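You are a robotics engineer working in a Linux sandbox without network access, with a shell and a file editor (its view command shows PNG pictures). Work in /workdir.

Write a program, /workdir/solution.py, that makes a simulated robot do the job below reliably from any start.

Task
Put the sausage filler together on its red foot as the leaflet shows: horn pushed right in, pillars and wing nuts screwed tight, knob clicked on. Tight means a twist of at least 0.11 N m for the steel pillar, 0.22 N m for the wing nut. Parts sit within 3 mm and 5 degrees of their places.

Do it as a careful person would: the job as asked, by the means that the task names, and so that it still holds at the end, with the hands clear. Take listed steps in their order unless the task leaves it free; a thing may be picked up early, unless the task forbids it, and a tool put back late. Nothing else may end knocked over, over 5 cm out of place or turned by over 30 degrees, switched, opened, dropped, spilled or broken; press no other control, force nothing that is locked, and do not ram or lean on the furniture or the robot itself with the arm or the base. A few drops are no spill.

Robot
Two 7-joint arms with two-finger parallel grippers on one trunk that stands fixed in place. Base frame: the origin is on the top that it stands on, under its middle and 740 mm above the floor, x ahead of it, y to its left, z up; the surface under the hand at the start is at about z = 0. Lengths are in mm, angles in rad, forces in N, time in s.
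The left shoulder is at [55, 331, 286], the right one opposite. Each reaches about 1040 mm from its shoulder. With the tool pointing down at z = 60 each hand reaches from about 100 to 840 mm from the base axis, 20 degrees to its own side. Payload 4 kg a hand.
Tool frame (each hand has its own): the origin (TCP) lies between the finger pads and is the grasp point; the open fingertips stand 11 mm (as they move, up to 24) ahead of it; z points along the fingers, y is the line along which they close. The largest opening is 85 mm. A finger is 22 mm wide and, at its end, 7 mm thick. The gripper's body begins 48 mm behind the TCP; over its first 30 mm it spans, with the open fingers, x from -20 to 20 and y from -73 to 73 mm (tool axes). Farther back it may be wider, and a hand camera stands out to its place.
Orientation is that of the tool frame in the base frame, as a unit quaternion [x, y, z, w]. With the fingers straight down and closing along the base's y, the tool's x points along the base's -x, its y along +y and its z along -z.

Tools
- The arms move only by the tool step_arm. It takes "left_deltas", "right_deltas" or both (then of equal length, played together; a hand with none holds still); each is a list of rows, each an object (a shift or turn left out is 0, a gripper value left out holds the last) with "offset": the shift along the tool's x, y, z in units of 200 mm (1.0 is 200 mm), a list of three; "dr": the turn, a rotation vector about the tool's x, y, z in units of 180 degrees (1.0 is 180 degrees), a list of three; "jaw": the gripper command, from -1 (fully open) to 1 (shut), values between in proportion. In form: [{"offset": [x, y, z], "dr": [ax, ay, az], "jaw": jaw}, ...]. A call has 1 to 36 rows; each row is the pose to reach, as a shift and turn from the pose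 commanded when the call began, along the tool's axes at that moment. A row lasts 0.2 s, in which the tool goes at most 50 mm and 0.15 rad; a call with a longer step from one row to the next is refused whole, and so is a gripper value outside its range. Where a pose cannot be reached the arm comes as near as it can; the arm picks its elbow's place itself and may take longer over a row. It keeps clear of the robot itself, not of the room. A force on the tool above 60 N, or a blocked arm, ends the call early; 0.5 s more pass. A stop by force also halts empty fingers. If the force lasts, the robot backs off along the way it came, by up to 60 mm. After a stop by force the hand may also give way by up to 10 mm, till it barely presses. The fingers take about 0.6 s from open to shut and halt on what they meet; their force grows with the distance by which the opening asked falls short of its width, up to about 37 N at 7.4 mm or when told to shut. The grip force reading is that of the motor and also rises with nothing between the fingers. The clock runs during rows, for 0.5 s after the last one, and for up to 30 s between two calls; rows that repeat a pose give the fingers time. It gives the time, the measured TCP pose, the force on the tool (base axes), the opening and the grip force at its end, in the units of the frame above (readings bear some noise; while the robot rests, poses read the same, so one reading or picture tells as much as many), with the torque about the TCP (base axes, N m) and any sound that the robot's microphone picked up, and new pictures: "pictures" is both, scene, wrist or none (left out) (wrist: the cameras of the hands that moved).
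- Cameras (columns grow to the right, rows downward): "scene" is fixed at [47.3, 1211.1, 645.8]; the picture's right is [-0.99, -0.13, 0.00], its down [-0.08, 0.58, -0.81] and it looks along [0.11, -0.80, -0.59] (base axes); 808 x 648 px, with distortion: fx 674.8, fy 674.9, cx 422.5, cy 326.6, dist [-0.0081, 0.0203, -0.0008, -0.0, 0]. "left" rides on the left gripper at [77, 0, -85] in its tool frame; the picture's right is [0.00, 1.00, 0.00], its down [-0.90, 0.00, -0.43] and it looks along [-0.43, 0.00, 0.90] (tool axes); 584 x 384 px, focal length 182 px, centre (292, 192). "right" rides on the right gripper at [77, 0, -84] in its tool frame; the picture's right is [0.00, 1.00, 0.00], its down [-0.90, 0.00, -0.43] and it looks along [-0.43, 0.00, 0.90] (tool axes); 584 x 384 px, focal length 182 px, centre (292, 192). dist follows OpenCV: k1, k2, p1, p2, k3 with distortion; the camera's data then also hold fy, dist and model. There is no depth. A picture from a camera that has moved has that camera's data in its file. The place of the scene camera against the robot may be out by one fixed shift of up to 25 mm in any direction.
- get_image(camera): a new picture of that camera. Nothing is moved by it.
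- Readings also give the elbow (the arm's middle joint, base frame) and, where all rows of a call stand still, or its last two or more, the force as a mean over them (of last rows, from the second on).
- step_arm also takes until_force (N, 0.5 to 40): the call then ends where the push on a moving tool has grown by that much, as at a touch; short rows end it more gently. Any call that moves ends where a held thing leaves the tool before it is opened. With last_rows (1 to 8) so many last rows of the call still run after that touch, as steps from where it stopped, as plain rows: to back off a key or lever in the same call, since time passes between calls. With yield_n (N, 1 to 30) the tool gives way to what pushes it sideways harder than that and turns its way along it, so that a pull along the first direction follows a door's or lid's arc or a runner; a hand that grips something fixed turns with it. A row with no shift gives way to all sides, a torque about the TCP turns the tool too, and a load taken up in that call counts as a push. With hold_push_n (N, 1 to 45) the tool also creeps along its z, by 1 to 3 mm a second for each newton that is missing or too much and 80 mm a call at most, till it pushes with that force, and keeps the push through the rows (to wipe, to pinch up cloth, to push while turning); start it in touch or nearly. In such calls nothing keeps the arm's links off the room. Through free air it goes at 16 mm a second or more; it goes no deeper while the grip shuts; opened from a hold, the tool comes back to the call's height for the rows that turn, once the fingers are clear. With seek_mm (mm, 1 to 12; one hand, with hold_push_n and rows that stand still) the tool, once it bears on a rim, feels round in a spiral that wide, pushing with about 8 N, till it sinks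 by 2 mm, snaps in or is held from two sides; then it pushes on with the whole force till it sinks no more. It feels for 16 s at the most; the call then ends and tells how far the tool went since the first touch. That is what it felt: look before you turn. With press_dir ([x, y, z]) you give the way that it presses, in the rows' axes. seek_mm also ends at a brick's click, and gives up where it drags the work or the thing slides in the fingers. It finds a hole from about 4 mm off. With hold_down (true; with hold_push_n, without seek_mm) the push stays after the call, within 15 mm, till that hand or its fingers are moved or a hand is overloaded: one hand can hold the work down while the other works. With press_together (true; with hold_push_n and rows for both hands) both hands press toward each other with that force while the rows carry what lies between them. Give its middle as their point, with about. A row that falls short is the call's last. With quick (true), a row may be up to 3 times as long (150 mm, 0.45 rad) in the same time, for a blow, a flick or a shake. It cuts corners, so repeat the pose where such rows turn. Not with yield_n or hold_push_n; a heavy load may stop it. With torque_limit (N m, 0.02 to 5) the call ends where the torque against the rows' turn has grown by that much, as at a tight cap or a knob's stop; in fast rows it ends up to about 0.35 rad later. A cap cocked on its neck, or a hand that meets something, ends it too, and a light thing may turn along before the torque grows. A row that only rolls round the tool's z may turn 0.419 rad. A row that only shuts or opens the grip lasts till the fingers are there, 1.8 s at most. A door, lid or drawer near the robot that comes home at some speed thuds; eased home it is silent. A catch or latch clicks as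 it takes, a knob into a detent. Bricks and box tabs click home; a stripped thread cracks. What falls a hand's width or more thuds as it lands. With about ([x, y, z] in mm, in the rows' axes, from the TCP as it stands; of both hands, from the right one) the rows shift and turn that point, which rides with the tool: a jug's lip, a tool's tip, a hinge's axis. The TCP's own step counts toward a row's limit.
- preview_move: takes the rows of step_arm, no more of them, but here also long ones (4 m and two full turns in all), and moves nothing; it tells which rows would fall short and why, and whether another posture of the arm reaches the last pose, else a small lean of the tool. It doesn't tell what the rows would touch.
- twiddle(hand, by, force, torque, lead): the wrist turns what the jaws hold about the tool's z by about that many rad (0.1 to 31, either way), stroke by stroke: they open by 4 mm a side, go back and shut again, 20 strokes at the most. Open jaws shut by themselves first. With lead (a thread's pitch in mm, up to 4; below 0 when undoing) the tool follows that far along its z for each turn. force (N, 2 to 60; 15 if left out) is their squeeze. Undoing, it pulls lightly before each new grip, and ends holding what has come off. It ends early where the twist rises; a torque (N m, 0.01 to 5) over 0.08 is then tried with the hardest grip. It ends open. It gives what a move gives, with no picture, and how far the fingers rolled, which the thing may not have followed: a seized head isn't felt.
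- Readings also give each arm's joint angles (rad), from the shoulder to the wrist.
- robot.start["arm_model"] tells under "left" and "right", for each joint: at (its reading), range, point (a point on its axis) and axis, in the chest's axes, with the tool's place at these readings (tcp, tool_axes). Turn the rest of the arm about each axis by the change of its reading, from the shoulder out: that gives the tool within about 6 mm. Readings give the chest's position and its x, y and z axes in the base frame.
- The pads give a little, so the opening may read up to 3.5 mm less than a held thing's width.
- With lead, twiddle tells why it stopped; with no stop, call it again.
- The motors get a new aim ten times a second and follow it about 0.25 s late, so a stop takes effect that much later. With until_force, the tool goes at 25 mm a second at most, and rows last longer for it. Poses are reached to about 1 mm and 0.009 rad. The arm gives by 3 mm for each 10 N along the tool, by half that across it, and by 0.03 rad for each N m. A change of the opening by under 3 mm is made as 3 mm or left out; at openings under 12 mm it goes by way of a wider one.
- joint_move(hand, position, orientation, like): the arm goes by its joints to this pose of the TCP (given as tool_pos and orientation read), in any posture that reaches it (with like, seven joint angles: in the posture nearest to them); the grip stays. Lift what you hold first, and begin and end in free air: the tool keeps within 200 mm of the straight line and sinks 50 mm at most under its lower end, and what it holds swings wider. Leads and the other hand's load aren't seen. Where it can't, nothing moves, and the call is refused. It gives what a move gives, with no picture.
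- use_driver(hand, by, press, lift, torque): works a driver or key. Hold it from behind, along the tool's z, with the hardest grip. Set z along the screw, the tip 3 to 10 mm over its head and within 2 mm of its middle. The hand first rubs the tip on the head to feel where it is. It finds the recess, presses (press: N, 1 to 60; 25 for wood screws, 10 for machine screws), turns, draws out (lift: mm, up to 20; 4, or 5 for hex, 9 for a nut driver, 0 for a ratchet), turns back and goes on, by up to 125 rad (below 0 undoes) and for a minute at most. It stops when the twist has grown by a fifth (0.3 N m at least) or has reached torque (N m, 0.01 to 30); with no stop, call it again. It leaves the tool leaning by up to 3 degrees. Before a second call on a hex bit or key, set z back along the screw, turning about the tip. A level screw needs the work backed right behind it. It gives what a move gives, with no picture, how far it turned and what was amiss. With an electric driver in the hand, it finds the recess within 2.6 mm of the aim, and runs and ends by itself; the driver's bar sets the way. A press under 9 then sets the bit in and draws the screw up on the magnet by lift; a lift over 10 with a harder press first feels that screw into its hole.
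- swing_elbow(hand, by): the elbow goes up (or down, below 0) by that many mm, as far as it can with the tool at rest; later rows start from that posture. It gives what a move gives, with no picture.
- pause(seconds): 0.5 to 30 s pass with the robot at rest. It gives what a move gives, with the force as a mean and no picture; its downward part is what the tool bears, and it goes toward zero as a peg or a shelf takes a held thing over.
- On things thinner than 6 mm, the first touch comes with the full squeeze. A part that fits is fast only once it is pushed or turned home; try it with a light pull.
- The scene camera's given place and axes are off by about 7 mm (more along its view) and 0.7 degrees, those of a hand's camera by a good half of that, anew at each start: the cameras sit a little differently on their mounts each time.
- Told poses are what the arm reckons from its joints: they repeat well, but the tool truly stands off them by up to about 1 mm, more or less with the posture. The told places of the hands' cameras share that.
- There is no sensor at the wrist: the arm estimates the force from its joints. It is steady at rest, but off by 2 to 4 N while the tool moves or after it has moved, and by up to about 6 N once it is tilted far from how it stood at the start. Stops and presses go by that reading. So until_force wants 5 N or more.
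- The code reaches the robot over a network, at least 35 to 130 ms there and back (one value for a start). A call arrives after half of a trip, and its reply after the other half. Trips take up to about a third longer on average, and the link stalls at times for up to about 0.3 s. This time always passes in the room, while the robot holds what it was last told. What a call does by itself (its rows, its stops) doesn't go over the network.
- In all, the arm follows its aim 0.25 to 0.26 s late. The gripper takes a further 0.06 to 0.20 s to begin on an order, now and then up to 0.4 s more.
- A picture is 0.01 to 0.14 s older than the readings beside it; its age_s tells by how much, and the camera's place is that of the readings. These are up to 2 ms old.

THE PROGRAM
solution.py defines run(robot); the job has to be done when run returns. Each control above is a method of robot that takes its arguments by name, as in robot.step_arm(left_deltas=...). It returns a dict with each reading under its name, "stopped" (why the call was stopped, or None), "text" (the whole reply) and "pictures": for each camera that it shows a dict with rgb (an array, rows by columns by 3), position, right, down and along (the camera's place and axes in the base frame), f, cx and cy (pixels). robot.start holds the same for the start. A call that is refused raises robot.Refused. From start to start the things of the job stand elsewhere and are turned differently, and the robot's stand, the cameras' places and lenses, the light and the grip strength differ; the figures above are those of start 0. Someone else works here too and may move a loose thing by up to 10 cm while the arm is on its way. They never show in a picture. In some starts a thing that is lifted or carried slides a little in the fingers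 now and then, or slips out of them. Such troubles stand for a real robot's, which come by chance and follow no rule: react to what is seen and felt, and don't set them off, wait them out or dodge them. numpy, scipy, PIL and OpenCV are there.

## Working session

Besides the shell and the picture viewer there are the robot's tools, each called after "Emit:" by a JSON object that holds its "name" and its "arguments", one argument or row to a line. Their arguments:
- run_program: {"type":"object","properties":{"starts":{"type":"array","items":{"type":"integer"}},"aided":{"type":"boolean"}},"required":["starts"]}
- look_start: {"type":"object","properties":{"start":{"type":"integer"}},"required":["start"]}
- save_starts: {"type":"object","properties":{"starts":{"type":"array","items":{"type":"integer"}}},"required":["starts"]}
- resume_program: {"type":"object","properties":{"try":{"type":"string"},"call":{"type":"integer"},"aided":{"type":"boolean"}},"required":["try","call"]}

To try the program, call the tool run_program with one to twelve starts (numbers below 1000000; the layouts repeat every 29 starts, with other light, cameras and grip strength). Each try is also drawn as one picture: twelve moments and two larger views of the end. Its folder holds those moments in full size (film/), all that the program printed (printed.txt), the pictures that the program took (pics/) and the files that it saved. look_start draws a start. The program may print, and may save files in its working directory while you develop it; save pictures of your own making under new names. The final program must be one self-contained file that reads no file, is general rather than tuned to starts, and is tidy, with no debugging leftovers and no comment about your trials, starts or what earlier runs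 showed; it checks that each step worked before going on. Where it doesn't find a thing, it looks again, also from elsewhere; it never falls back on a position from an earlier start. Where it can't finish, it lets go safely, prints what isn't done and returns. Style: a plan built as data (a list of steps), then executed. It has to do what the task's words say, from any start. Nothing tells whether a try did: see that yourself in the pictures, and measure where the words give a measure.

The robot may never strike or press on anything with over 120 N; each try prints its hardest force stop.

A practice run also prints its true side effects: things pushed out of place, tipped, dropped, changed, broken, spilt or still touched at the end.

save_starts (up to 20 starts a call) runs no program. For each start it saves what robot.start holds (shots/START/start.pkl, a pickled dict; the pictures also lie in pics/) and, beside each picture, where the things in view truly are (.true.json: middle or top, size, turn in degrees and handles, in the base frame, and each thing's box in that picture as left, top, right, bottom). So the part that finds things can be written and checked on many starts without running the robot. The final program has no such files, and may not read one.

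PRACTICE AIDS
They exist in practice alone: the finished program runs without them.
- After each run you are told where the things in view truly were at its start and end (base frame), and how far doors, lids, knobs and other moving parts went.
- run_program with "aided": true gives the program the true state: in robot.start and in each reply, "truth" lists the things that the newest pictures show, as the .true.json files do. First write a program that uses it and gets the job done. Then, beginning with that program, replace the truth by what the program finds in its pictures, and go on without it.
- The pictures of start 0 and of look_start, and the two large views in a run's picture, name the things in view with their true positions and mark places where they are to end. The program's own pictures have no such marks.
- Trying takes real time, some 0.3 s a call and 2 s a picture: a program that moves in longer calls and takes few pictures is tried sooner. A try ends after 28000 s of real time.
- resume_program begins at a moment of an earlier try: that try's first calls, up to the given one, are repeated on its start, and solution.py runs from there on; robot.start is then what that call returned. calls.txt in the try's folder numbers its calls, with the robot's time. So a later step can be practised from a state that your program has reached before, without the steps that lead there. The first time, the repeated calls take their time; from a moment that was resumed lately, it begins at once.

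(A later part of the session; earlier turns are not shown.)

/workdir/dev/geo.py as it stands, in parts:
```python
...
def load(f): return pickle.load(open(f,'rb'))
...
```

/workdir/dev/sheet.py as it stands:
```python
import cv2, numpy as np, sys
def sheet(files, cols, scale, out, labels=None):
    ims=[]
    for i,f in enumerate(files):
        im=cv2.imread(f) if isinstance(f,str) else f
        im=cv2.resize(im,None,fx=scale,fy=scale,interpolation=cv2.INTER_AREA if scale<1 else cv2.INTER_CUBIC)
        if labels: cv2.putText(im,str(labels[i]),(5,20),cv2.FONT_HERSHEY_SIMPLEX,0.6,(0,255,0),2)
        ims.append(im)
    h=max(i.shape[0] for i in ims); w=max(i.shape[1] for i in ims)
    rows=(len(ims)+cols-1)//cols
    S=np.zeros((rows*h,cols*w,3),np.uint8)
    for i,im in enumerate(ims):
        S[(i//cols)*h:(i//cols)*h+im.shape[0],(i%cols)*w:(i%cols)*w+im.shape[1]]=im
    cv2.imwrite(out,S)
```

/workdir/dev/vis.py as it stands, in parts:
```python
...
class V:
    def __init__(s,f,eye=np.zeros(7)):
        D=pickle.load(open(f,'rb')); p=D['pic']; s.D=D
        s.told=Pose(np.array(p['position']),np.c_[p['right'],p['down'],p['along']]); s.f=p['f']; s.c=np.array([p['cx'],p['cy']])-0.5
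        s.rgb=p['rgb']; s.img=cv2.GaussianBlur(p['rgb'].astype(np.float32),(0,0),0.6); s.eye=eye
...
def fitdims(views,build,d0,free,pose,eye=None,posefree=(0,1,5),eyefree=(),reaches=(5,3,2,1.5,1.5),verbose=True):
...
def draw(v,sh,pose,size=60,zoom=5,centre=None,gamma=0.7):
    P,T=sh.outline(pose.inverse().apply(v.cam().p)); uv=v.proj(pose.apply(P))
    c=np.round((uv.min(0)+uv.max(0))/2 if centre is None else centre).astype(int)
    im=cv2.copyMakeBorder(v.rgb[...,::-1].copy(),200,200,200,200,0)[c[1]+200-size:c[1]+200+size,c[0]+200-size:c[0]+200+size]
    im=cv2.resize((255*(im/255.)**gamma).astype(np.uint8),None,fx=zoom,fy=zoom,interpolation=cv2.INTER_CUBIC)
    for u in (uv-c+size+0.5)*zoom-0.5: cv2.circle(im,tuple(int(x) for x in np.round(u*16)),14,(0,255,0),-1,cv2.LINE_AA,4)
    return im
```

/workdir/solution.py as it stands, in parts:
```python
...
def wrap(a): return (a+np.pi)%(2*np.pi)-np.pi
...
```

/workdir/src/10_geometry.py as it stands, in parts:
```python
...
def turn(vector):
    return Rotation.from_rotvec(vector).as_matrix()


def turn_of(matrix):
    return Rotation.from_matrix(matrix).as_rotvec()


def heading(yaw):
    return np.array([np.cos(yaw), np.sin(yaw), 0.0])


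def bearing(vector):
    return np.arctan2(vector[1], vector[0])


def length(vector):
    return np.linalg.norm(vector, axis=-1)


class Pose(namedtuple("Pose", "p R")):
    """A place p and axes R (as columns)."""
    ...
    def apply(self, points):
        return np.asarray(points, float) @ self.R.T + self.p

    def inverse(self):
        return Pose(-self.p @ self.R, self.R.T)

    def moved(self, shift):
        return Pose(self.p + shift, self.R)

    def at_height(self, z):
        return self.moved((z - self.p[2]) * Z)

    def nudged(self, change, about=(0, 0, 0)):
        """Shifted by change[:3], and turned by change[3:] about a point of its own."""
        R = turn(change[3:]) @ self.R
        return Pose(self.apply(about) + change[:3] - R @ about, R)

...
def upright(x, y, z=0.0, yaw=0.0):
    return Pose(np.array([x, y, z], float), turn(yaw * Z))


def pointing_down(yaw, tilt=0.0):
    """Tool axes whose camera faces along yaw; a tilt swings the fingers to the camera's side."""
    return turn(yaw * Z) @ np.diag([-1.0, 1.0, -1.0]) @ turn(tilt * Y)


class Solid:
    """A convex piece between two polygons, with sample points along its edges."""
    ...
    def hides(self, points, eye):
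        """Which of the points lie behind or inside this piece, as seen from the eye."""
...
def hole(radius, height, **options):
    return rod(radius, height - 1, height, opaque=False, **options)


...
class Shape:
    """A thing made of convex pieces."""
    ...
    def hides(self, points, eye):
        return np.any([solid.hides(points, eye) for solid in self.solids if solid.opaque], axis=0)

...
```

View /workdir/dev/out/a.png

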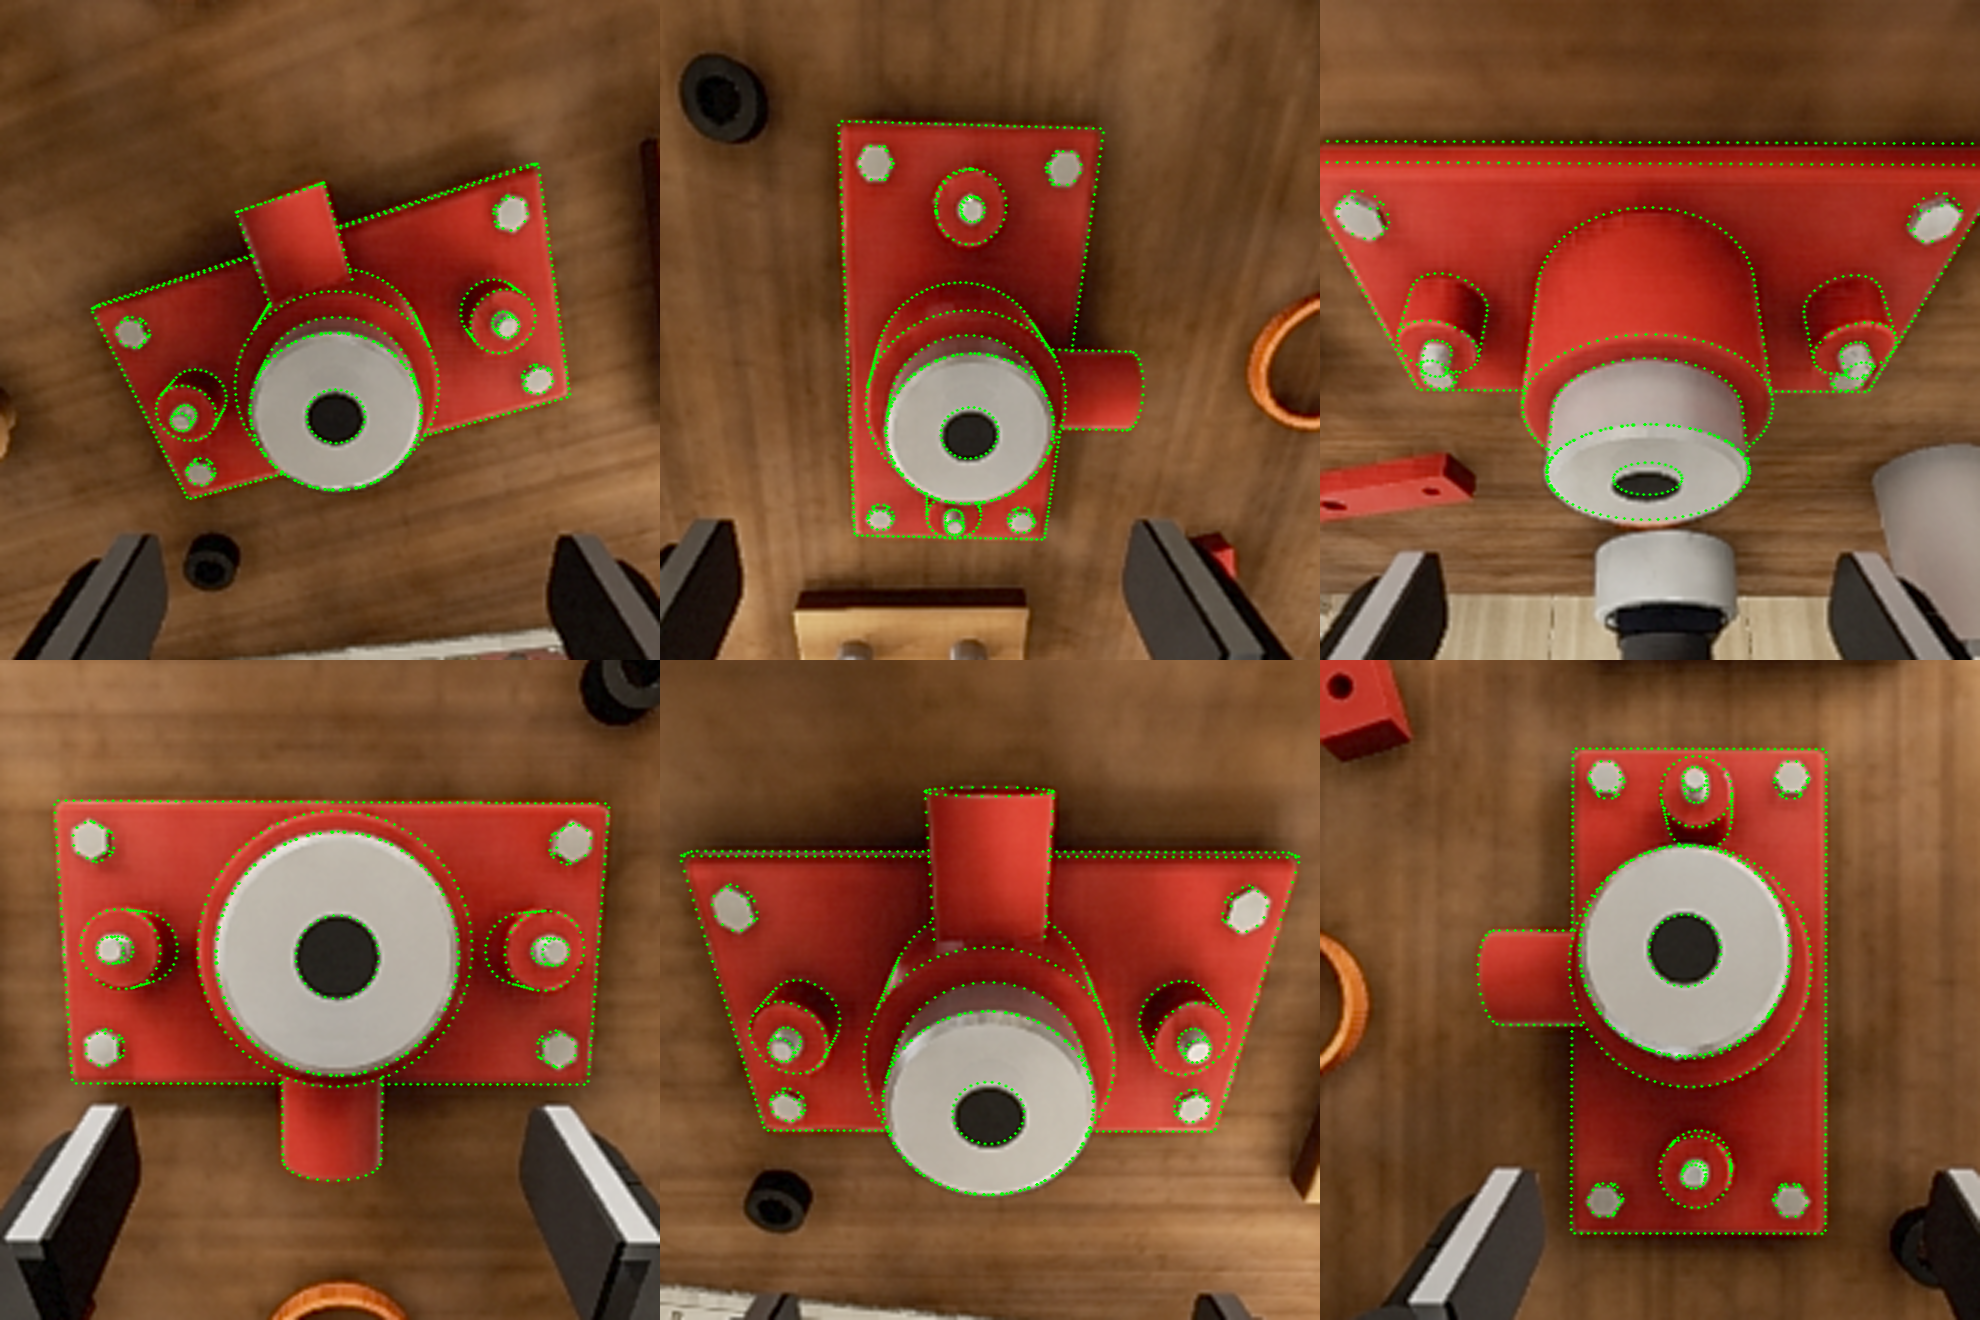

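```bash
cd /workdir/dev; cat > m_parts.py <<'E'
from vis import *
import inspect
_,_,eye,_=pickle.load(open('out/foot0.pkl','rb'))
def D(f): return {k:float(p.default) for k,p in inspect.signature(f).parameters.items()}
def pillar(cr=9.5,ch=9,r=7.5,h0=100,h1=124,hr=10,sr=4,top=144.5):
    return Shape(rod(cr,0,ch),rod(r,ch,h0),rod(hr,h0,h1,sides=6),rod(sr,h1,top,sides=16))
def horn(a=-51,b=-29,c=-4,r0=10.5,hr=14.5,r1=10,r2=6,e=51):
    return Shape(rod(r0,a,b,along=X),rod(hr,b,c,sides=6,along=X),rod(r1,c,e,r2,along=X))
def nut(r=9,h=11,hr=4,w=2,x0=8,x1=13,x2=19,top=21,zl=2,zo=11):
    def wing(s):
        o=[(x0,zl),(x2,zo),(x2,top),(x1,top),(x0,h)]
        return Solid(*[np.array([(s*x,y,z) for x,z in o],float) for y in(-w,w)])
    return Shape(rod(r,0,h),hole(hr,h,sides=16),wing(1),wing(-1),spacing=1.5)
def piston(r=25.5,h=14,rr=6,top=132): return Shape(rod(r,0,h),rod(rr,h,top,sides=16))
def ring(r=30,ri=26.5,h=8): return Shape(rod(r,0,h),hole(ri,h))
def knob(r=21,nr=13,h0=18,h1=29,top=33,r2=17): return Shape(rod(nr,0,h0),rod(r,h0,h1),rod(r,h1,top,r2))
def barrel(r=29,ri=26.5,h=90): return Shape(rod(r,0,h),hole(ri,h))
def buffer(r=13,ri=7,h=14): return Shape(rod(r,0,h),hole(ri,h))
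def bar(l=78,w=14,h=14,r0=7,r1=5,y=62): return Shape(box((-l,l),(-w,w),(0,h)),hole(r0,h),hole(r1,h,at=(y,0)),hole(r1,h,at=(-y,0)))
R9='../runs/009_start21/'; R6='../runs/006_start21/'
if __name__=='__main__':
  ims=[]
  def go(name,f,files,pose,e=eye,free=None,eyefree=(),posefree=(0,1,5),size=45,zoom=4,show=3,reaches=(4,3,3,2,2,1.5)):
    vs=[V(x+'.pkl',e) for x in files]; print(name,end=' ')
    pose,e2,d=fitdims(vs,f,D(f),[],pose,posefree=posefree,eyefree=eyefree,reaches=(6,4),verbose=False)
    pose,e2,d=fitdims(vs,f,D(f),free or list(D(f)),pose,eye=e2,posefree=posefree,eyefree=eyefree,reaches=reaches)
    ims.extend(draw(v,f(**d),pose,size,zoom) for v in vs[:show]); return e2
  go('pillar',pillar,[R9+f'pil{i}' for i in (1,2,3,0)],upright(307,180,16,np.radians(2)),size=90,zoom=2)
  go('horn',horn,[R9+'horn1',R9+'horn2',R9+'pil0',R9+'nut0',R9+'nut3'],upright(297,290,12.5,np.radians(-75-90)),size=90,zoom=2,show=2)
  go('nut',nut,[R9+f'nut{i}' for i in (2,1,3,0)],upright(419,258,0,np.radians(5)),size=36,zoom=5)
  go('bar',bar,[R6+'f7',R6+'f8',R9+'pil0',R9+'c3'],upright(114,187,0,np.radians(107)),size=90,zoom=2,show=1)
  z=np.zeros(7)
  e2=go('knob',knob,[R9+f'knob2{i}' for i in (1,0,2)]+[R6+'knob0',R6+'knob1'],upright(240,-140),e=z,eyefree=(0,1),posefree=(),show=2)
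  go('piston',piston,[R9+'pist1',R6+'barrel1'],upright(173,-268),e=e2,posefree=(0,1),size=90,zoom=2,show=1)
  go('ring',ring,[R9+'ring1',R9+'ring2'],upright(104,16),e=e2,posefree=(0,1),size=60,zoom=3,show=1)
  go('barrel',barrel,[R6+'barrel1',R6+'barrel0'],upright(130,-135),e=e2,posefree=(0,1),size=60,zoom=3,show=1)
  go('buffer',buffer,[R9+'fs2',R9+'c2',R9+'c3',R9+'c4'],upright(345,-73),posefree=(0,1),size=36,zoom=5,show=1)
  sheet(ims,5,1,'out/a.png')
E
python3 m_parts.py
```

```text
pillar pose [307.83 180.    16.  ] 2.95 eye [-1.4116e+00 -1.0960e-01 -1.9431e+00 -9.0000e-04 -8.0000e-04 -1.9000e-03
  0.0000e+00] mad 0.194 {'cr': 9.83, 'ch': 10.38, 'r': 7.67, 'h0': 92.98, 'h1': 123.39, 'hr': 9.95, 'sr': 3.74, 'top': 144.41}
horn pose [295.38 289.51  12.5 ] -164.91 eye [-1.4116e+00 -1.0960e-01 -1.9431e+00 -9.0000e-04 -8.0000e-04 -1.9000e-03
  0.0000e+00] mad 0.214 {'a': -52.04, 'b': -28.45, 'c': -2.54, 'r0': 9.25, 'hr': 15.05, 'r1': 8.27, 'r2': 5.75, 'e': 50.01}
nut pose [418.85 258.23   0.  ] 5.18 eye [-1.4116e+00 -1.0960e-01 -1.9431e+00 -9.0000e-04 -8.0000e-04 -1.9000e-03
  0.0000e+00] mad 0.201 {'r': 9.21, 'h': 10.2, 'hr': 4.23, 'w': 1.88, 'x0': 7.27, 'x1': 12.46, 'x2': 18.77, 'top': 20.37, 'zl': 1.81, 'zo': 8.44}
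bar pose [113.86 187.59   0.  ] 107.19 eye [-1.4116e+00 -1.0960e-01 -1.9431e+00 -9.0000e-04 -8.0000e-04 -1.9000e-03
  0.0000e+00] mad 0.139 {'l': 78.48, 'w': 14.29, 'h': 13.13, 'r0': 6.58, 'r1': 4.51, 'y': 62.27}
knob pose [ 240. -140.    0.] -0.0 eye [-0.4811 -1.9073  0.      0.      0.      0.      0.    ] mad 0.411 {'r': 19.8, 'nr': 13.37, 'h0': 19.2, 'h1': 29.57, 'top': 31.93, 'r2': 20.27}
piston pose [ 173.76 -268.15    0.  ] -0.0 eye [-0.4811 -1.9073  0.      0.      0.      0.      0.    ] mad 0.235 {'r': 25.84, 'h': 14.59, 'rr': 5.86, 'top': 130.89}
ring pose [103.7   14.61   0.  ] -0.0 eye [-0.4811 -1.9073  0.      0.      0.      0.      0.    ] mad 0.316 {'r': 29.56, 'ri': 26.06, 'h': 7.07}
barrel pose [ 130.68 -135.74    0.  ] -0.0 eye [-0.4811 -1.9073  0.      0.      0.      0.      0.    ] mad 0.214 {'r': 28.77, 'ri': 25.84, 'h': 88.69}
buffer pose [345.79 -73.58   0.  ] -0.0 eye [-1.4116e+00 -1.0960e-01 -1.9431e+00 -9.0000e-04 -8.0000e-04 -1.9000e-03
  0.0000e+00] mad 0.148 {'r': 13.03, 'ri': 7.51, 'h': 14.16}
```

View /workdir/dev/out/a.png

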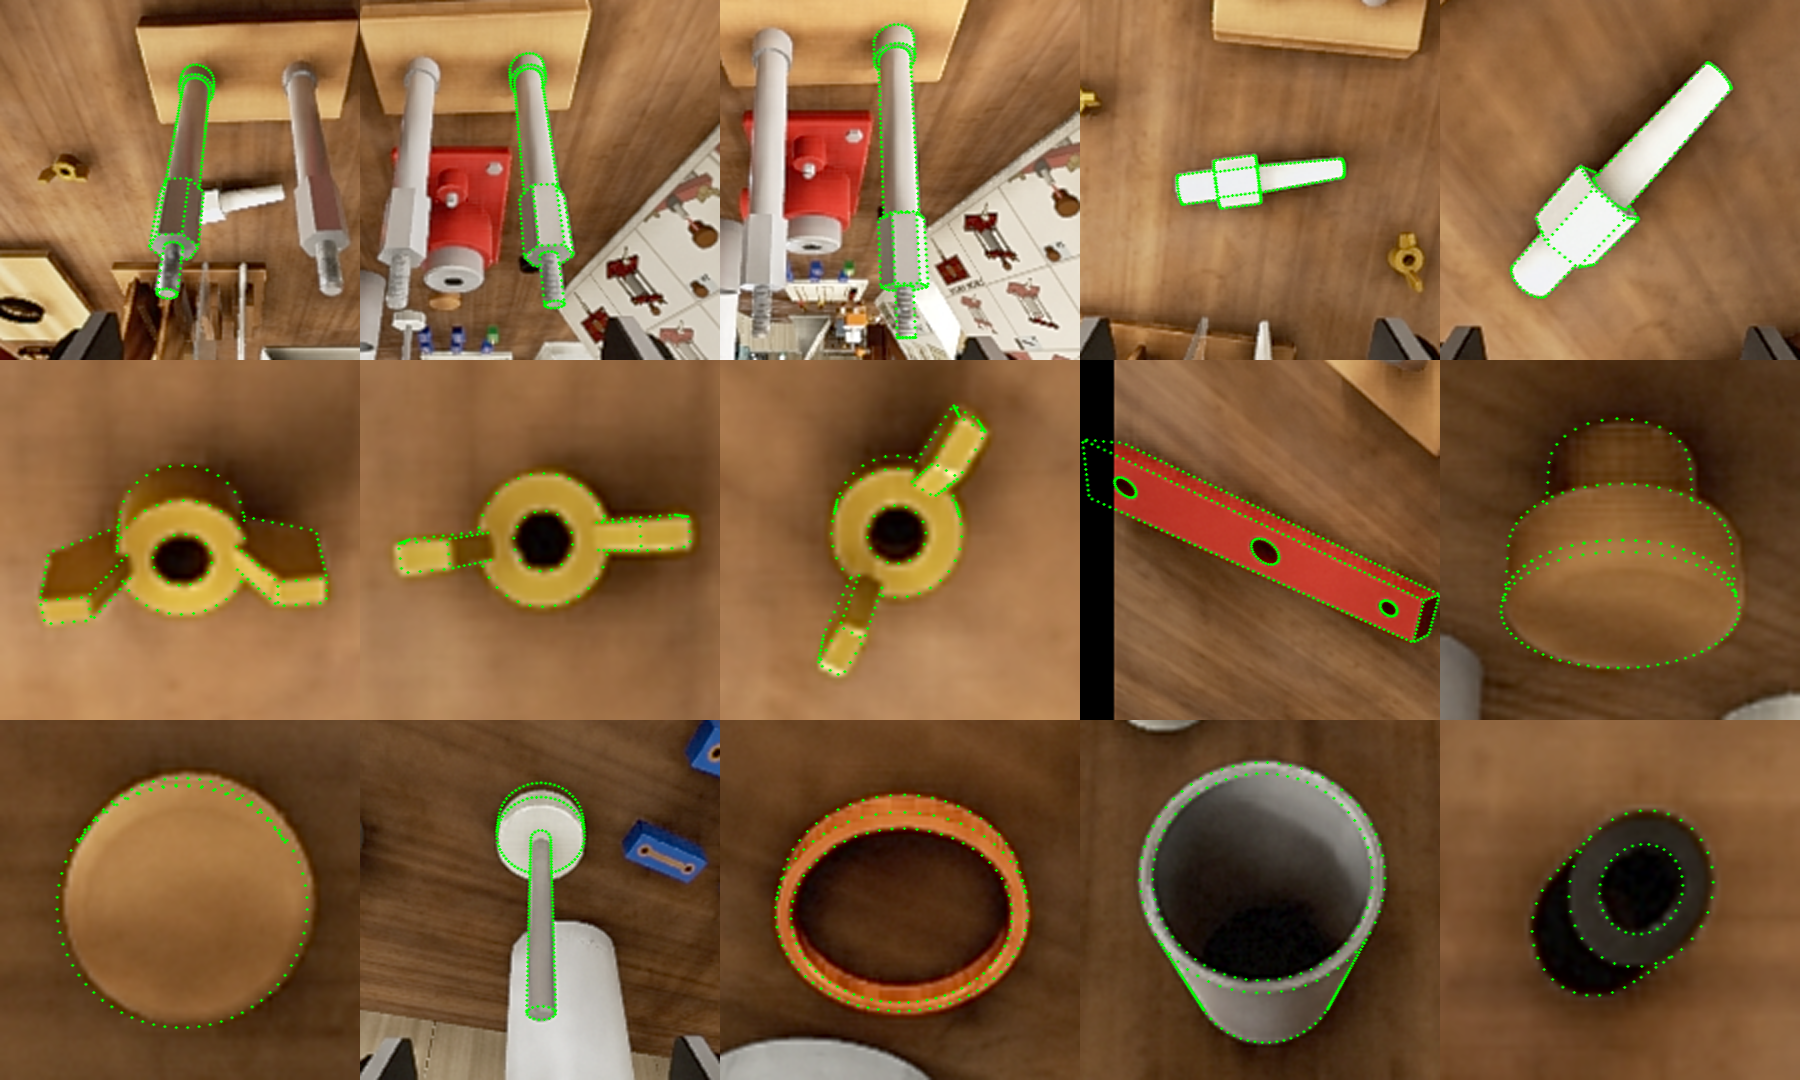

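```bash
cd /workdir
python3 - <<'E'
import pickle,numpy as np
from scipy.spatial.transform import Rotation as R
for i in range(0,29,3):
    d=pickle.load(open(f'/workdir/shots/{i}/start.pkl','rb')); s=''
    for h in('left','right'):
        p=d['pictures'][h]; Rt=R.from_quat(d[h+'_orientation']).as_matrix()
        s+=f" {np.round(Rt.T@(p['position']-d[h+'_tool_pos']),1)} {np.round(Rt.T@p['along'],3)} f{p['f']} {p['rgb'].shape[:2]} {'dist' in p}"
    print(i,s)
E
cat > src/20_parts.py <<'E'
# ------------------------------------------------------------------ the kit

STUD_SPAN = 62.0
SOCKET_FACE, SOCKET_HEIGHT = -62.0, 34.0
BOSS_TOP, STUD_TOP, SHOULDER, SPIGOT_TOP = 28.0, 37.0, 54.0, 74.0
BLOCK_TOP, PIN_SPAN = 16.0, 30.0


def wing(side):
    outline = [(7.3, 1.8), (18.8, 8.4), (18.8, 20.5), (12.5, 20.5), (7.3, 10)]
    return Solid(*[np.array([(side * x, y, z) for x, z in outline]) for y in (-1.8, 1.8)])


FOOT = Shape(
    box((-46, 46), (-87.7, 87.7), (0, 9.5)),
    rod(34, 9.5, SHOULDER, outlined=False),
    rod(25.9, SHOULDER, SPIGOT_TOP - 1.3),
    hole(9, SPIGOT_TOP),
    rod(15, SOCKET_FACE, -30, at=(0, SOCKET_HEIGHT), along=X),
    *[rod(12, 9.5, BOSS_TOP, at=(0, y), outlined=False) for y in (-STUD_SPAN, STUD_SPAN)],
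    *[rod(3.8, BOSS_TOP, STUD_TOP, at=(0, y), sides=16) for y in (-STUD_SPAN, STUD_SPAN)],
    *[rod(6, 9.5, 14, at=(x, y), sides=6) for x in (-33, 33) for y in (-75, 75)])
HORN = Shape(rod(5.7, -51, 1.5, 8.2, at=(0, 12.5), along=X),
             rod(14.6, 1.5, 27, sides=6, at=(0, 12.5), along=X),
             rod(9.1, 27, 51, at=(0, 12.5), along=X))
PILLAR = Shape(rod(9.7, 0, 10), rod(7.6, 10, 93), rod(9.9, 93, 123.3, sides=6),
               rod(3.8, 123.3, 144.4, sides=16))
BLOCK = Shape(box((-60, 60), (-30, 30), (0, BLOCK_TOP)))
RING = Shape(rod(30, 0, 8), hole(26.3, 8))
BARREL = Shape(rod(29, 0, 90), hole(26, 90))
PISTON = Shape(rod(25.6, 0, 14), rod(6, 14, 132, sides=16))
CROSSBAR = Shape(box((-78, 78), (-14, 14), (0, 14)), hole(6.6, 14),
                 *[hole(4.5, 14, at=(x, 0), sides=16) for x in (-STUD_SPAN, STUD_SPAN)])
NUT = Shape(rod(9.1, 0, 10), hole(4.2, 10, sides=16), wing(1), wing(-1), spacing=1.5)
BUFFER = Shape(rod(13, 0, 14), hole(7.4, 14))
KNOB = Shape(rod(13, 0, 19), rod(21, 19, 30), rod(21, 30, 33, 18))


def fingertip(opening):
    """How far the fingertips stand ahead of the TCP."""
    return np.sqrt(57 ** 2 - (opening / 2 - 6.3) ** 2) - 33


def hand_boxes(opening):
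    """The hand as boxes (x range, y range, z range) in the tool's axes."""
    half, tip = opening / 2, fingertip(opening)
    finger = [((-11, 11), (half, half + 11), (tip - 38, tip)),
              ((-15, 15), (half - 2, half + 26), (tip - 60, tip - 40)),
              ((-19, 19), (0, 62 + half / 4), (-104, -62)),
              ((-19, 19), (0, half + 31), (-62, tip - 58))]
    mirrored = [(xs, (-ys[1], -ys[0]), zs) for xs, ys, zs in finger]
    return finger + mirrored + [((-20, 20), (-30, 30), (-62, -48)),
                                ((-53, -30), (-15, 15), (-121, -85)),
                                ((-40, 40), (-40, 40), (-260, -100)),
                                ((60, 100), (-15, 15), (-125, -83)),
                                ((30, 82), (-47, 47), (-172, -143)),
                                ((-60, 60), (-60, 60), (-360, -260))]
E
cat > src/30_vision.py <<'E'
# ------------------------------------------------------------------ pictures

LENS_SPREAD = np.array([3, 3, 3, 0.006, 0.006, 0.006])
ON_TABLE = np.array([20, 20, 0, 0, 0, 0.5])
ROUND_ON_TABLE = np.array([20, 20, 0, 0, 0, 0])

Fit = namedtuple("Fit", "pose support")


class Lens:
    """Where a hand's camera sits: the told mount, and how far the true one is off it."""

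    def __init__(self):
        self.error = np.zeros(6)
        self.mounts = []

    @property
    def mount(self):
        axes = Rotation.from_matrix([mount.R for mount in self.mounts]).mean().as_matrix()
        return Pose(np.mean([mount.p for mount in self.mounts], axis=0), axes)


class View:
    """One picture of a hand's camera."""

    def __init__(self, picture, lens, tool, opening):
        axes = np.c_[picture["right"], picture["down"], picture["along"]]
        self.told = Pose(np.array(picture["position"], float), Rotation.from_matrix(axes).as_matrix())
        self.focal = picture["f"]
        self.centre = np.array([picture["cx"], picture["cy"]]) - 0.5
        self.image = cv2.GaussianBlur(picture["rgb"].astype(np.float32), (0, 0), 0.6)
        self.lens, self.opening = lens, opening
        lens.mounts.append(tool.inverse() @ self.told)
        self.tool = self.told @ lens.mount.inverse()

    def camera(self, change=0):
        error = self.lens.error + change
        return self.told @ Pose(error[:3], turn(error[3:]))

    def project(self, points, change=0):
        local = self.camera(change).inverse().apply(points)
        return self.centre + self.focal * local[..., :2] / np.maximum(local[..., 2:], 1)

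    def sample(self, image, pixels, how=cv2.INTER_LINEAR):
        """The image's values at rows or grids of pixels; 0 outside it."""
        grid = np.atleast_3d(pixels.T).T.astype(np.float32)
        values = cv2.remap(image, grid, None, how)
        return values if pixels.ndim == 3 else values[0]

    @cached_property
    def fingers(self):
        return Shape(*[box(*np.add(ranges, (-1.2, 1.2))) for ranges in hand_boxes(self.opening)[:9]])

    def shows(self, points):
        """Which points lie in the picture, and not behind the fingers."""
        pixels = self.project(points)
        inside = np.all((pixels > 3) & (pixels < np.array(self.image.shape[1::-1]) - 4), axis=1)
        to_tool = self.tool.inverse()
        return inside & ~self.fingers.hides(to_tool.apply(points), to_tool.apply(self.camera().p))

    def outline(self, shape, pose, screens=()):
        """The shape's edge points that show here, with their pixels and normals in the picture."""
        eye = self.camera().p
        points, directions = shape.outline(pose.inverse().apply(eye))
        shown = self.shows(pose.apply(points))
        for screen, where in screens:
            shown &= ~screen.hides((where.inverse() @ pose).apply(points), where.inverse().apply(eye))
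        points, directions = points[shown], directions[shown]
        pixels = self.project(pose.apply(points))
        along = self.project(pose.apply(points + 0.1 * directions)) - pixels
        return points, pixels, along[:, ::-1] * (1, -1) / (length(along)[:, None] + 1e-9)

    def edges_near(self, pixels, normals, reach):
        """For each pixel, how far along its normal the best edge lies, and how clear it is (0 to 1)."""
        if not len(pixels):
            return np.zeros(0), np.zeros(0)
        steps = np.arange(-reach - 1, reach + 1.01, 0.5)
        profile = self.sample(self.image, pixels[:, None] + steps[:, None] * normals[:, None], cv2.INTER_CUBIC)
        slope = length(profile[:, 2:] - profile[:, :-2])
        before, here, after, steps = slope[:, :-2], slope[:, 1:-1], slope[:, 2:], steps[2:-2]
        merit = here * (here >= before) * (here >= after) * np.exp(-0.5 * (steps / reach) ** 2)
        best = np.arange(len(pixels)), merit.argmax(1)
        bend = np.minimum(before[best] - 2 * here[best] + after[best], -1e-6)
        offsets = steps[best[1]] + np.clip(0.25 * (before[best] - after[best]) / bend, -0.5, 0.5)
        contrast = (merit[best] > 0) * here[best] / (profile.mean((1, 2)) + 20)
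        return offsets, contrast ** 2 / (contrast ** 2 + 0.15 ** 2)


def support(shape, pose, views, screens=()):
    """The share of the shape's outline that lies on edges in the pictures."""
    found = [view.edges_near(*view.outline(shape, pose, screens)[1:], 2) for view in views]
    offsets, clearness = np.hstack(found)
    return (clearness * np.exp(-0.5 * (offsets / 0.7) ** 2)).sum() / (len(offsets) + 10)


def fit(shape, pose, views, spread, reaches=(6, 4, 2.5, 1.5, 1.5), axes=np.eye(3), about=(0, 0, 0),
        screens=(), lens=None):
    """Lay the shape's outline on the edges in the pictures.

    spread tells how far the pose may be off, along and about the given axes. With a lens, that
    camera's place on the hand is corrected too. Screens are (shape, pose) of things in the way.
    """
    spread = np.r_[spread, LENS_SPREAD * (lens is not None)]
    free = np.flatnonzero(spread)
    drift = np.r_[np.zeros(6), lens.error if lens else np.zeros(6)]

    def changed(change):
        return pose.nudged(np.r_[axes @ change[:3], axes @ change[3:6]], np.asarray(about, float))

    def misses(change):
        where = changed(change)
        return np.concatenate([((view.project(where.apply(points), change[6:]) - aims) * normals).sum(1)
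                               for view, points, aims, normals, _ in matches])

    for reach in reaches:
        matches = []
        for view in views:
            points, pixels, normals = view.outline(shape, pose, screens)
            offsets, clearness = view.edges_near(pixels, normals, reach)
            matches.append((view, points, pixels + offsets[:, None] * normals, normals, clearness))
        clearness = np.concatenate([match[-1] for match in matches])
        miss = misses(np.zeros(12))
        slopes = np.array([(misses(1e-3 * spread * unit) - miss) / 1e-3 for unit in np.eye(12)[free]]).T
        step = np.zeros(len(free))
        for scale in reach * np.array([1, 0.5, 0.3, 0.3]):
            weighted = slopes.T * clearness / (1 + ((miss + slopes @ step) / scale) ** 2)
            step = -np.linalg.solve(weighted @ slopes + np.eye(len(free)),
                                    weighted @ miss + drift[free] / spread[free])
        change = np.zeros(12)
        change[free] = step * spread[free]
        pose, drift = changed(change), drift + change
        if lens:
            lens.error = drift[6:]
    return Fit(pose, support(shape, pose, views, screens))
E
cat > src/40_arm.py <<'E'
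# ------------------------------------------------------------------ the arms

ROW_SHIFT, ROW_TURN, ROWS_PER_CALL = 45.0, 0.135, 36
WIDEST = 85.0
WRIST_BEHIND = 310.0


class Trouble(Exception):
    """A move or a check that did not work out."""


def line(start, end, shift=ROW_SHIFT):
    """Poses along the straight way from start to end."""
    change = np.r_[end.p - start.p, turn_of(end.R @ start.R.T)]
    count = int(1 + max(length(change[:3]) / shift, length(change[3:]) / ROW_TURN))
    return [start.nudged(change * (k + 1) / count) for k in range(count)]


class Rig:
    """The robot with its newest readings."""

    def __init__(self, robot):
        self.robot, self.readings = robot, robot.start
        self.arms = [Arm(self, side) for side in ("left", "right")]

    def call(self, control, **arguments):
        try:
            reply = getattr(self.robot, control)(**arguments)
        except self.robot.Refused as refusal:
            raise Trouble(f"{control} was refused: {refusal}") from refusal
        if "left_tool_pos" in reply:
            self.readings = reply
        return reply


class Arm:
    def __init__(self, rig, side):
        self.rig, self.side, self.lens = rig, side, Lens()
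        model = rig.readings["arm_model"][side]
        self.shoulder = np.r_[model["point"][0][:2], 0] + rig.readings["chest position"]
        self.roll_sign = np.sign(model["axis"][6][2])
        self.outward = np.sign(self.shoulder[1])

    def reading(self, name):
        return np.array(self.rig.readings[f"{self.side}_{name}"], float)

    @property
    def pose(self):
        return Pose(self.reading("tool_pos"), Rotation.from_quat(self.reading("orientation")).as_matrix())

    @property
    def opening(self):
        return float(self.reading("width"))

    @property
    def roll(self):
        """The last joint's angle, counted about the base's z; 0 with the camera on the far side."""
        return self.roll_sign * self.reading("joint angles")[6]

    def wrist(self, pose):
        """From the shoulder to the wrist."""
        return pose.p - WRIST_BEHIND * pose.R[:, 2] - self.shoulder

    def roll_at(self, pose):
        return wrap(pose.yaw - bearing(self.wrist(pose)) + PI)

    def arc(self, start, end, roll):
        """Poses round the shoulder from start to end; the tool turns the way that its last joint allows."""
        swing = bearing(self.wrist(end)) - bearing(self.wrist(start))
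        spin = wrap(end.yaw - start.yaw)
        spin += 2 * PI * round((self.roll_at(end) - roll + swing - spin) / (2 * PI))
        lean = turn_of(start.R.T @ turn(-spin * Z) @ end.R)
        ends = np.array([(length(d[:2]), bearing(d), d[2]) for d in (start.p - self.shoulder, end.p - self.shoulder)])
        way = length((ends[1] - ends[0]) * (1, ends[:, 0].max(), 1))
        count = int(1 + max(way / ROW_SHIFT, (abs(spin) + length(lean)) / ROW_TURN))
        shares = (np.arange(count) + 1) / count
        return [Pose(self.shoulder + radius * heading(angle) + height * Z, turn(t * spin * Z) @ start.R @ turn(t * lean))
                for t, (radius, angle, height) in zip(shares, ends[0] + shares[:, None] * (ends[1] - ends[0]))]

    def rows(self, poses, opening=None):
        jaw = {} if opening is None else {"jaw": float(np.clip(1 - 2 * opening / WIDEST, -1, 1))}
        steps = [self.pose.inverse() @ pose for pose in poses]
        return {f"{self.side}_deltas": [
            {"offset": (step.p / 200).tolist(), "dr": (turn_of(step.R) / PI).tolist(), **jaw} for step in steps]}

    def reaches(self, poses):
        """Whether the arm can follow these poses from where it is."""
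        every = len(poses) // (ROWS_PER_CALL - 1) + 1
        reply = self.rig.call("preview_move", **self.rows(poses[every - 1:-1:every] + poses[-1:]))
        return "fall short" not in reply["text"]

    def play(self, poses, opening=None, **options):
        for first in range(0, len(poses), ROWS_PER_CALL):
            reply = self.rig.call("step_arm", **self.rows(poses[first:first + ROWS_PER_CALL], opening), **options)
            if reply["stopped"]:
                break
        return reply

    def move(self, goal, shift=ROW_SHIFT, opening=None, **options):
        return self.play(line(self.pose, goal, shift), opening, **options)

    def grip(self, opening):
        return self.play([self.pose], opening)

    def look(self):
        picture = self.rig.call("get_image", camera=self.side)["pictures"][self.side]
        return View(picture, self.lens, self.pose, self.opening)
E
cat > dev/spy.py <<'E'


# ---- dev only ----
import pickle as _pk, time as _tm
class Spy:
    def __init__(s,robot):
        s._r=robot; s.start=robot.start; s.Refused=robot.Refused; s.n=0; s.truth=robot.start.get('truth'); s.log=open('spy.txt','w'); s.t0=_tm.time()
        _pk.dump(robot.start,open('start.pkl','wb'))
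    def __getattr__(s,name):
        f=getattr(s._r,name)
        def g(**kw):
            s.n+=1
            try: r=f(**kw)
            except s.Refused as e:
                print(s.n,name,'REFUSED',e,file=s.log,flush=True); raise
            if r.get('truth'): s.truth=r['truth']
            h=kw.get('hand') or kw.get('camera') or ('left' if 'left_deltas' in kw else 'right')
            std=('t:','left_','right_','chest','truth')
            extra=' | '.join(l for l in r['text'].split('\n') if not l.startswith(std) and 'joints allow' not in l)
            opts={k:(len(v) if k.endswith('deltas') else v) for k,v in kw.items()}
            rd=' '.join(f"{k}={r.get(h+'_'+kk)}" for k,kk in (('p','tool_pos'),('F','ft_force'),('T','wrist_torque'),('w','width'),('g','gripper_force'))) if h+'_tool_pos' in r else ''
            q=r.get(h+'_joint angles')
            print(s.n,r.get('t'),name,opts,rd,f'q7={q[6]}' if q else '',extra,file=s.log,flush=True)
            if r.get('pictures'): _pk.dump(r,open(f'r{s.n:04d}.pkl','wb'))
            return r
        return g
def say(*a):
    print(*a); print('   #',*a,file=_SPY.log,flush=True)
np.set_printoptions(precision=2,suppress=True,linewidth=200)
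E
cat > dev/build.py <<'E'
import sys,glob
# build.py [extra files...]  -> solution.py ; without extras: the clean program
parts=[open(f).read().strip('\n') for f in sorted(glob.glob('/workdir/src/*.py'))]
txt='\n\n\n'.join(parts)+'\n'
for f in sys.argv[1:]: txt+=open(f).read()
open('/workdir/solution.py','w').write(txt)
compile(txt,'solution.py','exec')
E
cat > dev/xlib.py <<'E'

def true(name,k=0):
    return [t for t in _SPY.truth if name in t['name']][k]
def tp(name,k=0,z=0,dyaw=0):
    t=true(name,k); return upright(*t['centre'][:2],z,np.radians(t['yaw']+dyaw))
def tell(arm,name):
    arm.look(); say('TRUE',[(t['centre'],t['yaw'],t['tilt'],t['foot_top_z']) for t in _SPY.truth if name in t['name']])
def fly(arm,goal,z=270,opening=None):
    s=arm.pose; up=s.at_height(max(z,s.p[2])); over=goal.at_height(max(z,goal.p[2]))
    P=line(s,up)+arm.arc(up,over,arm.roll)+line(over,goal)
    r=arm.play(P,opening); 
    if r['stopped'] or length(arm.pose.p-goal.p)>6: say('FLY short',arm.pose.p-goal.p,r['stopped'])
def settle(arm,goal,lead=4):
    arm.move(goal.moved(2*lead*Z)); arm.move(goal.moved(lead*Z)); arm.move(goal)
    say('settle err',arm.pose.p-goal.p,turn_of(arm.pose.R@goal.R.T)*1000)
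def calibrate(arm,foot):
    views=[]
    az=bearing(foot.p-arm.shoulder)
    fly(arm,Pose(foot.p+190*Z,pointing_down(az+PI-2.3)),opening=85)
    for k in (-2.3,-0.8,0.8,2.3):
        arm.play(arm.arc(arm.pose,Pose(foot.p+150*Z,pointing_down(az+PI+k)),arm.roll)); views.append(arm.look())
    f=fit(FOOT,foot,views,ON_TABLE,reaches=(8,6,4,3,2,1.5,1.5),lens=arm.lens)
    say('foot',f.pose.p,np.degrees(f.pose.yaw),f.support,'lens',arm.lens.error*[1,1,1,1e3,1e3,1e3]); return f.pose
def begin(robot):
    global _SPY
    _SPY=Spy(robot); return Rig(_SPY)
E
cat > dev/x1.py <<'E'
def run(robot):
    rig=begin(robot); L,R=rig.arms; arm=L
    horn=tp('horn',dyaw=90)
    fly(R,Pose(np.array([250,-600,420.]),pointing_down(2)))
    foot=calibrate(arm,upright(262,22))
    g=Pose(horn.apply((14,0,12.5+10)),pointing_down(horn.yaw+PI))
    fly(arm,g.moved(80*Z),opening=45)
    v=arm.look(); f=fit(HORN,horn,[v],ON_TABLE); horn=f.pose; say('horn',horn.p,np.degrees(horn.yaw),f.support)
    g=Pose(horn.apply((14,0,fingertip(25)+2.5)),pointing_down(horn.yaw+PI))
    settle(arm,g); arm.grip(0); held=arm.pose.inverse()@horn; say('w',arm.opening)
    tell(arm,'horn')
    arm.move(arm.pose.moved(60*Z)); tell(arm,'horn')
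    seat=foot@upright(SOCKET_FACE-27,0,SOCKET_HEIGHT-12.5)
    fly(arm,(seat@upright(-40,0,30))@held.inverse()); tell(arm,'horn')
    v=arm.look(); f=fit(HORN,v.tool@held,[v],[3,0.3,0.5,0.1,0.05,0.02],axes=v.tool.R,about=(14,0,12.5)); h2=v.tool.inverse()@f.pose
    say('held',held.p,'->',h2.p,turn_of(h2.R@held.R.T),f.support)
    settle(arm,(seat@upright(-29,0,0))@held.inverse()); tell(arm,'horn')
    r=arm.move((seat@upright(3,0,0))@held.inverse(),shift=2,until_force=8); say(r['stopped'],(seat.inverse()@arm.pose@held).p); tell(arm,'horn')
    for k in range(8):
        arm.move(arm.pose.moved(foot.R[:,0]*1.5)); say((seat.inverse()@arm.pose@held).p,arm.reading('ft_force'))
        if length(arm.reading('ft_force'))>40: break
    tell(arm,'horn')
E
python3 dev/build.py dev/spy.py dev/xlib.py dev/x1.py
```

```text
0  [ 76.   -0.1 -84.4] [-0.429  0.     0.903] f182.0 (384, 584) False [ 77.2  -0.7 -83.8] [-0.43  -0.     0.903] f182.0 (384, 584) False
3  [ 76.8  -0.9 -84.2] [-0.431  0.001  0.903] f182.0 (384, 584) False [ 77.3   0.3 -84.1] [-0.429  0.002  0.903] f182.0 (384, 584) False
6  [ 77.4   0.1 -84.4] [-0.432  0.     0.902] f182.0 (384, 584) False [ 76.5   0.5 -83.9] [-0.431  0.002  0.902] f182.0 (384, 584) False
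9  [ 76.5  -0.7 -84.5] [-0.431  0.     0.902] f182.0 (384, 584) False [ 77.4  -0.1 -84. ] [-0.431  0.     0.902] f182.0 (384, 584) False
12  [ 76.9  -0.6 -84.5] [-0.43  -0.001  0.903] f182.0 (384, 584) False [ 77.2   0.3 -84.1] [-0.43  -0.001  0.903] f182.0 (384, 584) False
15  [ 77.5   0.4 -83.9] [-0.43   0.     0.903] f182.0 (384, 584) False [ 76.3  -0.4 -84. ] [-0.43   0.001  0.903] f182.0 (384, 584) False
18  [ 76.6   0.5 -84.4] [-0.431 -0.002  0.902] f182.0 (384, 584) False [ 76.7  -0.7 -84. ] [-0.431 -0.001  0.903] f182.0 (384, 584) False
21  [ 76.2   0.3 -84.3] [-0.43  -0.001  0.903] f182.0 (384, 584) False [ 77.   -0.8 -83.5] [-0.431 -0.001  0.903] f182.0 (384, 584) False
24  [ 76.4  -0.8 -84.3] [-0.432  0.     0.902] f182.0 (384, 584) False [ 77.3   0.1 -83.6] [-0.432  0.     0.902] f182.0 (384, 584) False
27  [ 77.5   0.3 -84.3] [-0.429 -0.001  0.903] f182.0 (384, 584) False [ 76.6   0.6 -83.7] [-0.43  -0.     0.903] f182.0 (384, 584) False
```

Emit:
{"name": "run_program", "arguments": {
  "starts": [21],
  "aided": true
}}

```text
start 21: the program ran to its end; ended at 47 s after 37 calls; force stops 0; side effects: wj horn is still touched; picture: runs/010_start21/film.png
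truly, at the start (base frame, mm): orange seal ring middle [104.0, 16.0, 4.0], turned 2.0 degrees; steel barrel middle [130.0, -135.0, 45.0], turned -175.0 degrees; white piston middle [173.0, -268.0, 66.0], turned 106.0 degrees; red crossbar middle [114.0, 187.0, 7.0], turned 107.0 degrees; rubber buffer middle [345.0, -73.0, 7.0], turned 86.0 degrees; white filling horn middle [297.0, 290.0, 13.0], turned -75.0 degrees; steel pillar middle [247.0, 178.0, 88.0], turned -88.0 degrees; steel pillar middle [307.0, 180.0, 88.0], turned -88.0 degrees; wing nut middle [192.0, 329.0, 11.0], turned 112.0 degrees; wing nut middle [419.0, 258.0, 11.0], turned 5.0 degrees; wooden push knob middle [240.0, -140.0, 17.0], turned 114.0 degrees; sausage filler leaflet middle [527.0, -5.0, 133.0], turned -99.0 degrees; notched end panel middle [402.0, 475.0, 112.0], turned 90.0 degrees; notched end panel middle [362.0, 475.0, 112.0], turned 90.0 degrees; clear front panel middle [322.0, 475.0, 112.0], turned 90.0 degrees; white back panel middle [282.0, 475.0, 112.0], turned 90.0 degrees
truly, at the end (base frame, mm): orange seal ring middle [104.0, 16.0, 4.0], turned 2.0 degrees; steel barrel middle [130.0, -135.0, 45.0], turned -175.0 degrees; white piston middle [173.0, -268.0, 66.0], turned 106.0 degrees; red crossbar middle [114.0, 187.0, 7.0], turned 107.0 degrees; rubber buffer middle [345.0, -73.0, 7.0], turned 86.0 degrees; white filling horn middle [171.0, 21.0, 34.0], turned -91.0 degrees; steel pillar middle [247.0, 178.0, 88.0], turned -88.0 degrees; steel pillar middle [307.0, 180.0, 88.0], turned -88.0 degrees; wing nut middle [192.0, 329.0, 11.0], turned 112.0 degrees; wooden push knob middle [240.0, -140.0, 17.0], turned 114.0 degrees; pillar block middle [277.0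, 179.0, 13.0], turned 2.0 degrees; sausage filler leaflet middle [527.0, -5.0, 133.0], turned -99.0 degrees; blue link middle [190.0, -345.0, 8.0], turned -94.0 degrees; blue link middle [252.0, -347.0, 8.0], turned -87.0 degrees; green resistor block middle [314.0, -346.0, 11.0], turned -87.0 degrees; circuit leaflet middle [518.0, -630.0, 133.0], turned -90.0 degrees
foot [260.59  20.04   0.  ] -0.27768725406445066 0.7369240797215514 lens [-1.31  0.18 -0.72  0.49 -1.53  0.17]
horn [296.57 290.06   0.  ] 14.785724830595386 0.604787797077305
settle err [0.6  0.36 0.04] [-0.26  1.98 -5.38]
w 28.9
TRUE [([297.0, 290.0, 13.0], -75.0, 90, [0.0, 25.0])]
TRUE [([296.0, 290.0, 72.0], -75.0, 90, [60.0, 85.0])]
TRUE [([132.0, 20.0, 63.0], -90.0, 90, [50.0, 76.0])]
held [-14.62   0.29  26.43] -> [-15.04   0.02  26.59] [ 0.   -0.01  0.  ] 0.599295819169515
settle err [ 0.14 -0.34 -0.2 ] [7.75 1.98 0.22]
TRUE [([143.0, 20.0, 34.0], -90.0, 90, [21.0, 47.0])]
stopped in row 16 (left hand): the force on the tool changed by as much as was asked; the commanded pose now lies on the row's line, as far along as the tool got [-0.62 -0.1   0.03]
TRUE [([171.0, 20.0, 34.0], -90.0, 90, [21.0, 47.0])]
[-0.67  0.23 -0.04] [-5.6  0.1 -0.5]
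[-0.67  0.26 -0.04] [-8.6 -0.6  0.1]
[-0.73  0.29 -0.01] [-11.4  -1.1   0.4]
[-0.78  0.37  0.02] [-15.7  -0.9   1. ]
[-0.78  0.37  0.02] [-18.7  -1.4   1.3]
[-0.78  0.4   0.02] [-21.7  -1.8   1.5]
[-0.83  0.43  0.05] [-24.6  -2.2   1.8]
[-0.83  0.48  0.05] [-27.4  -2.8   1.9]
TRUE [([171.0, 21.0, 34.0], -91.0, 89, [21.0, 47.0])]
```

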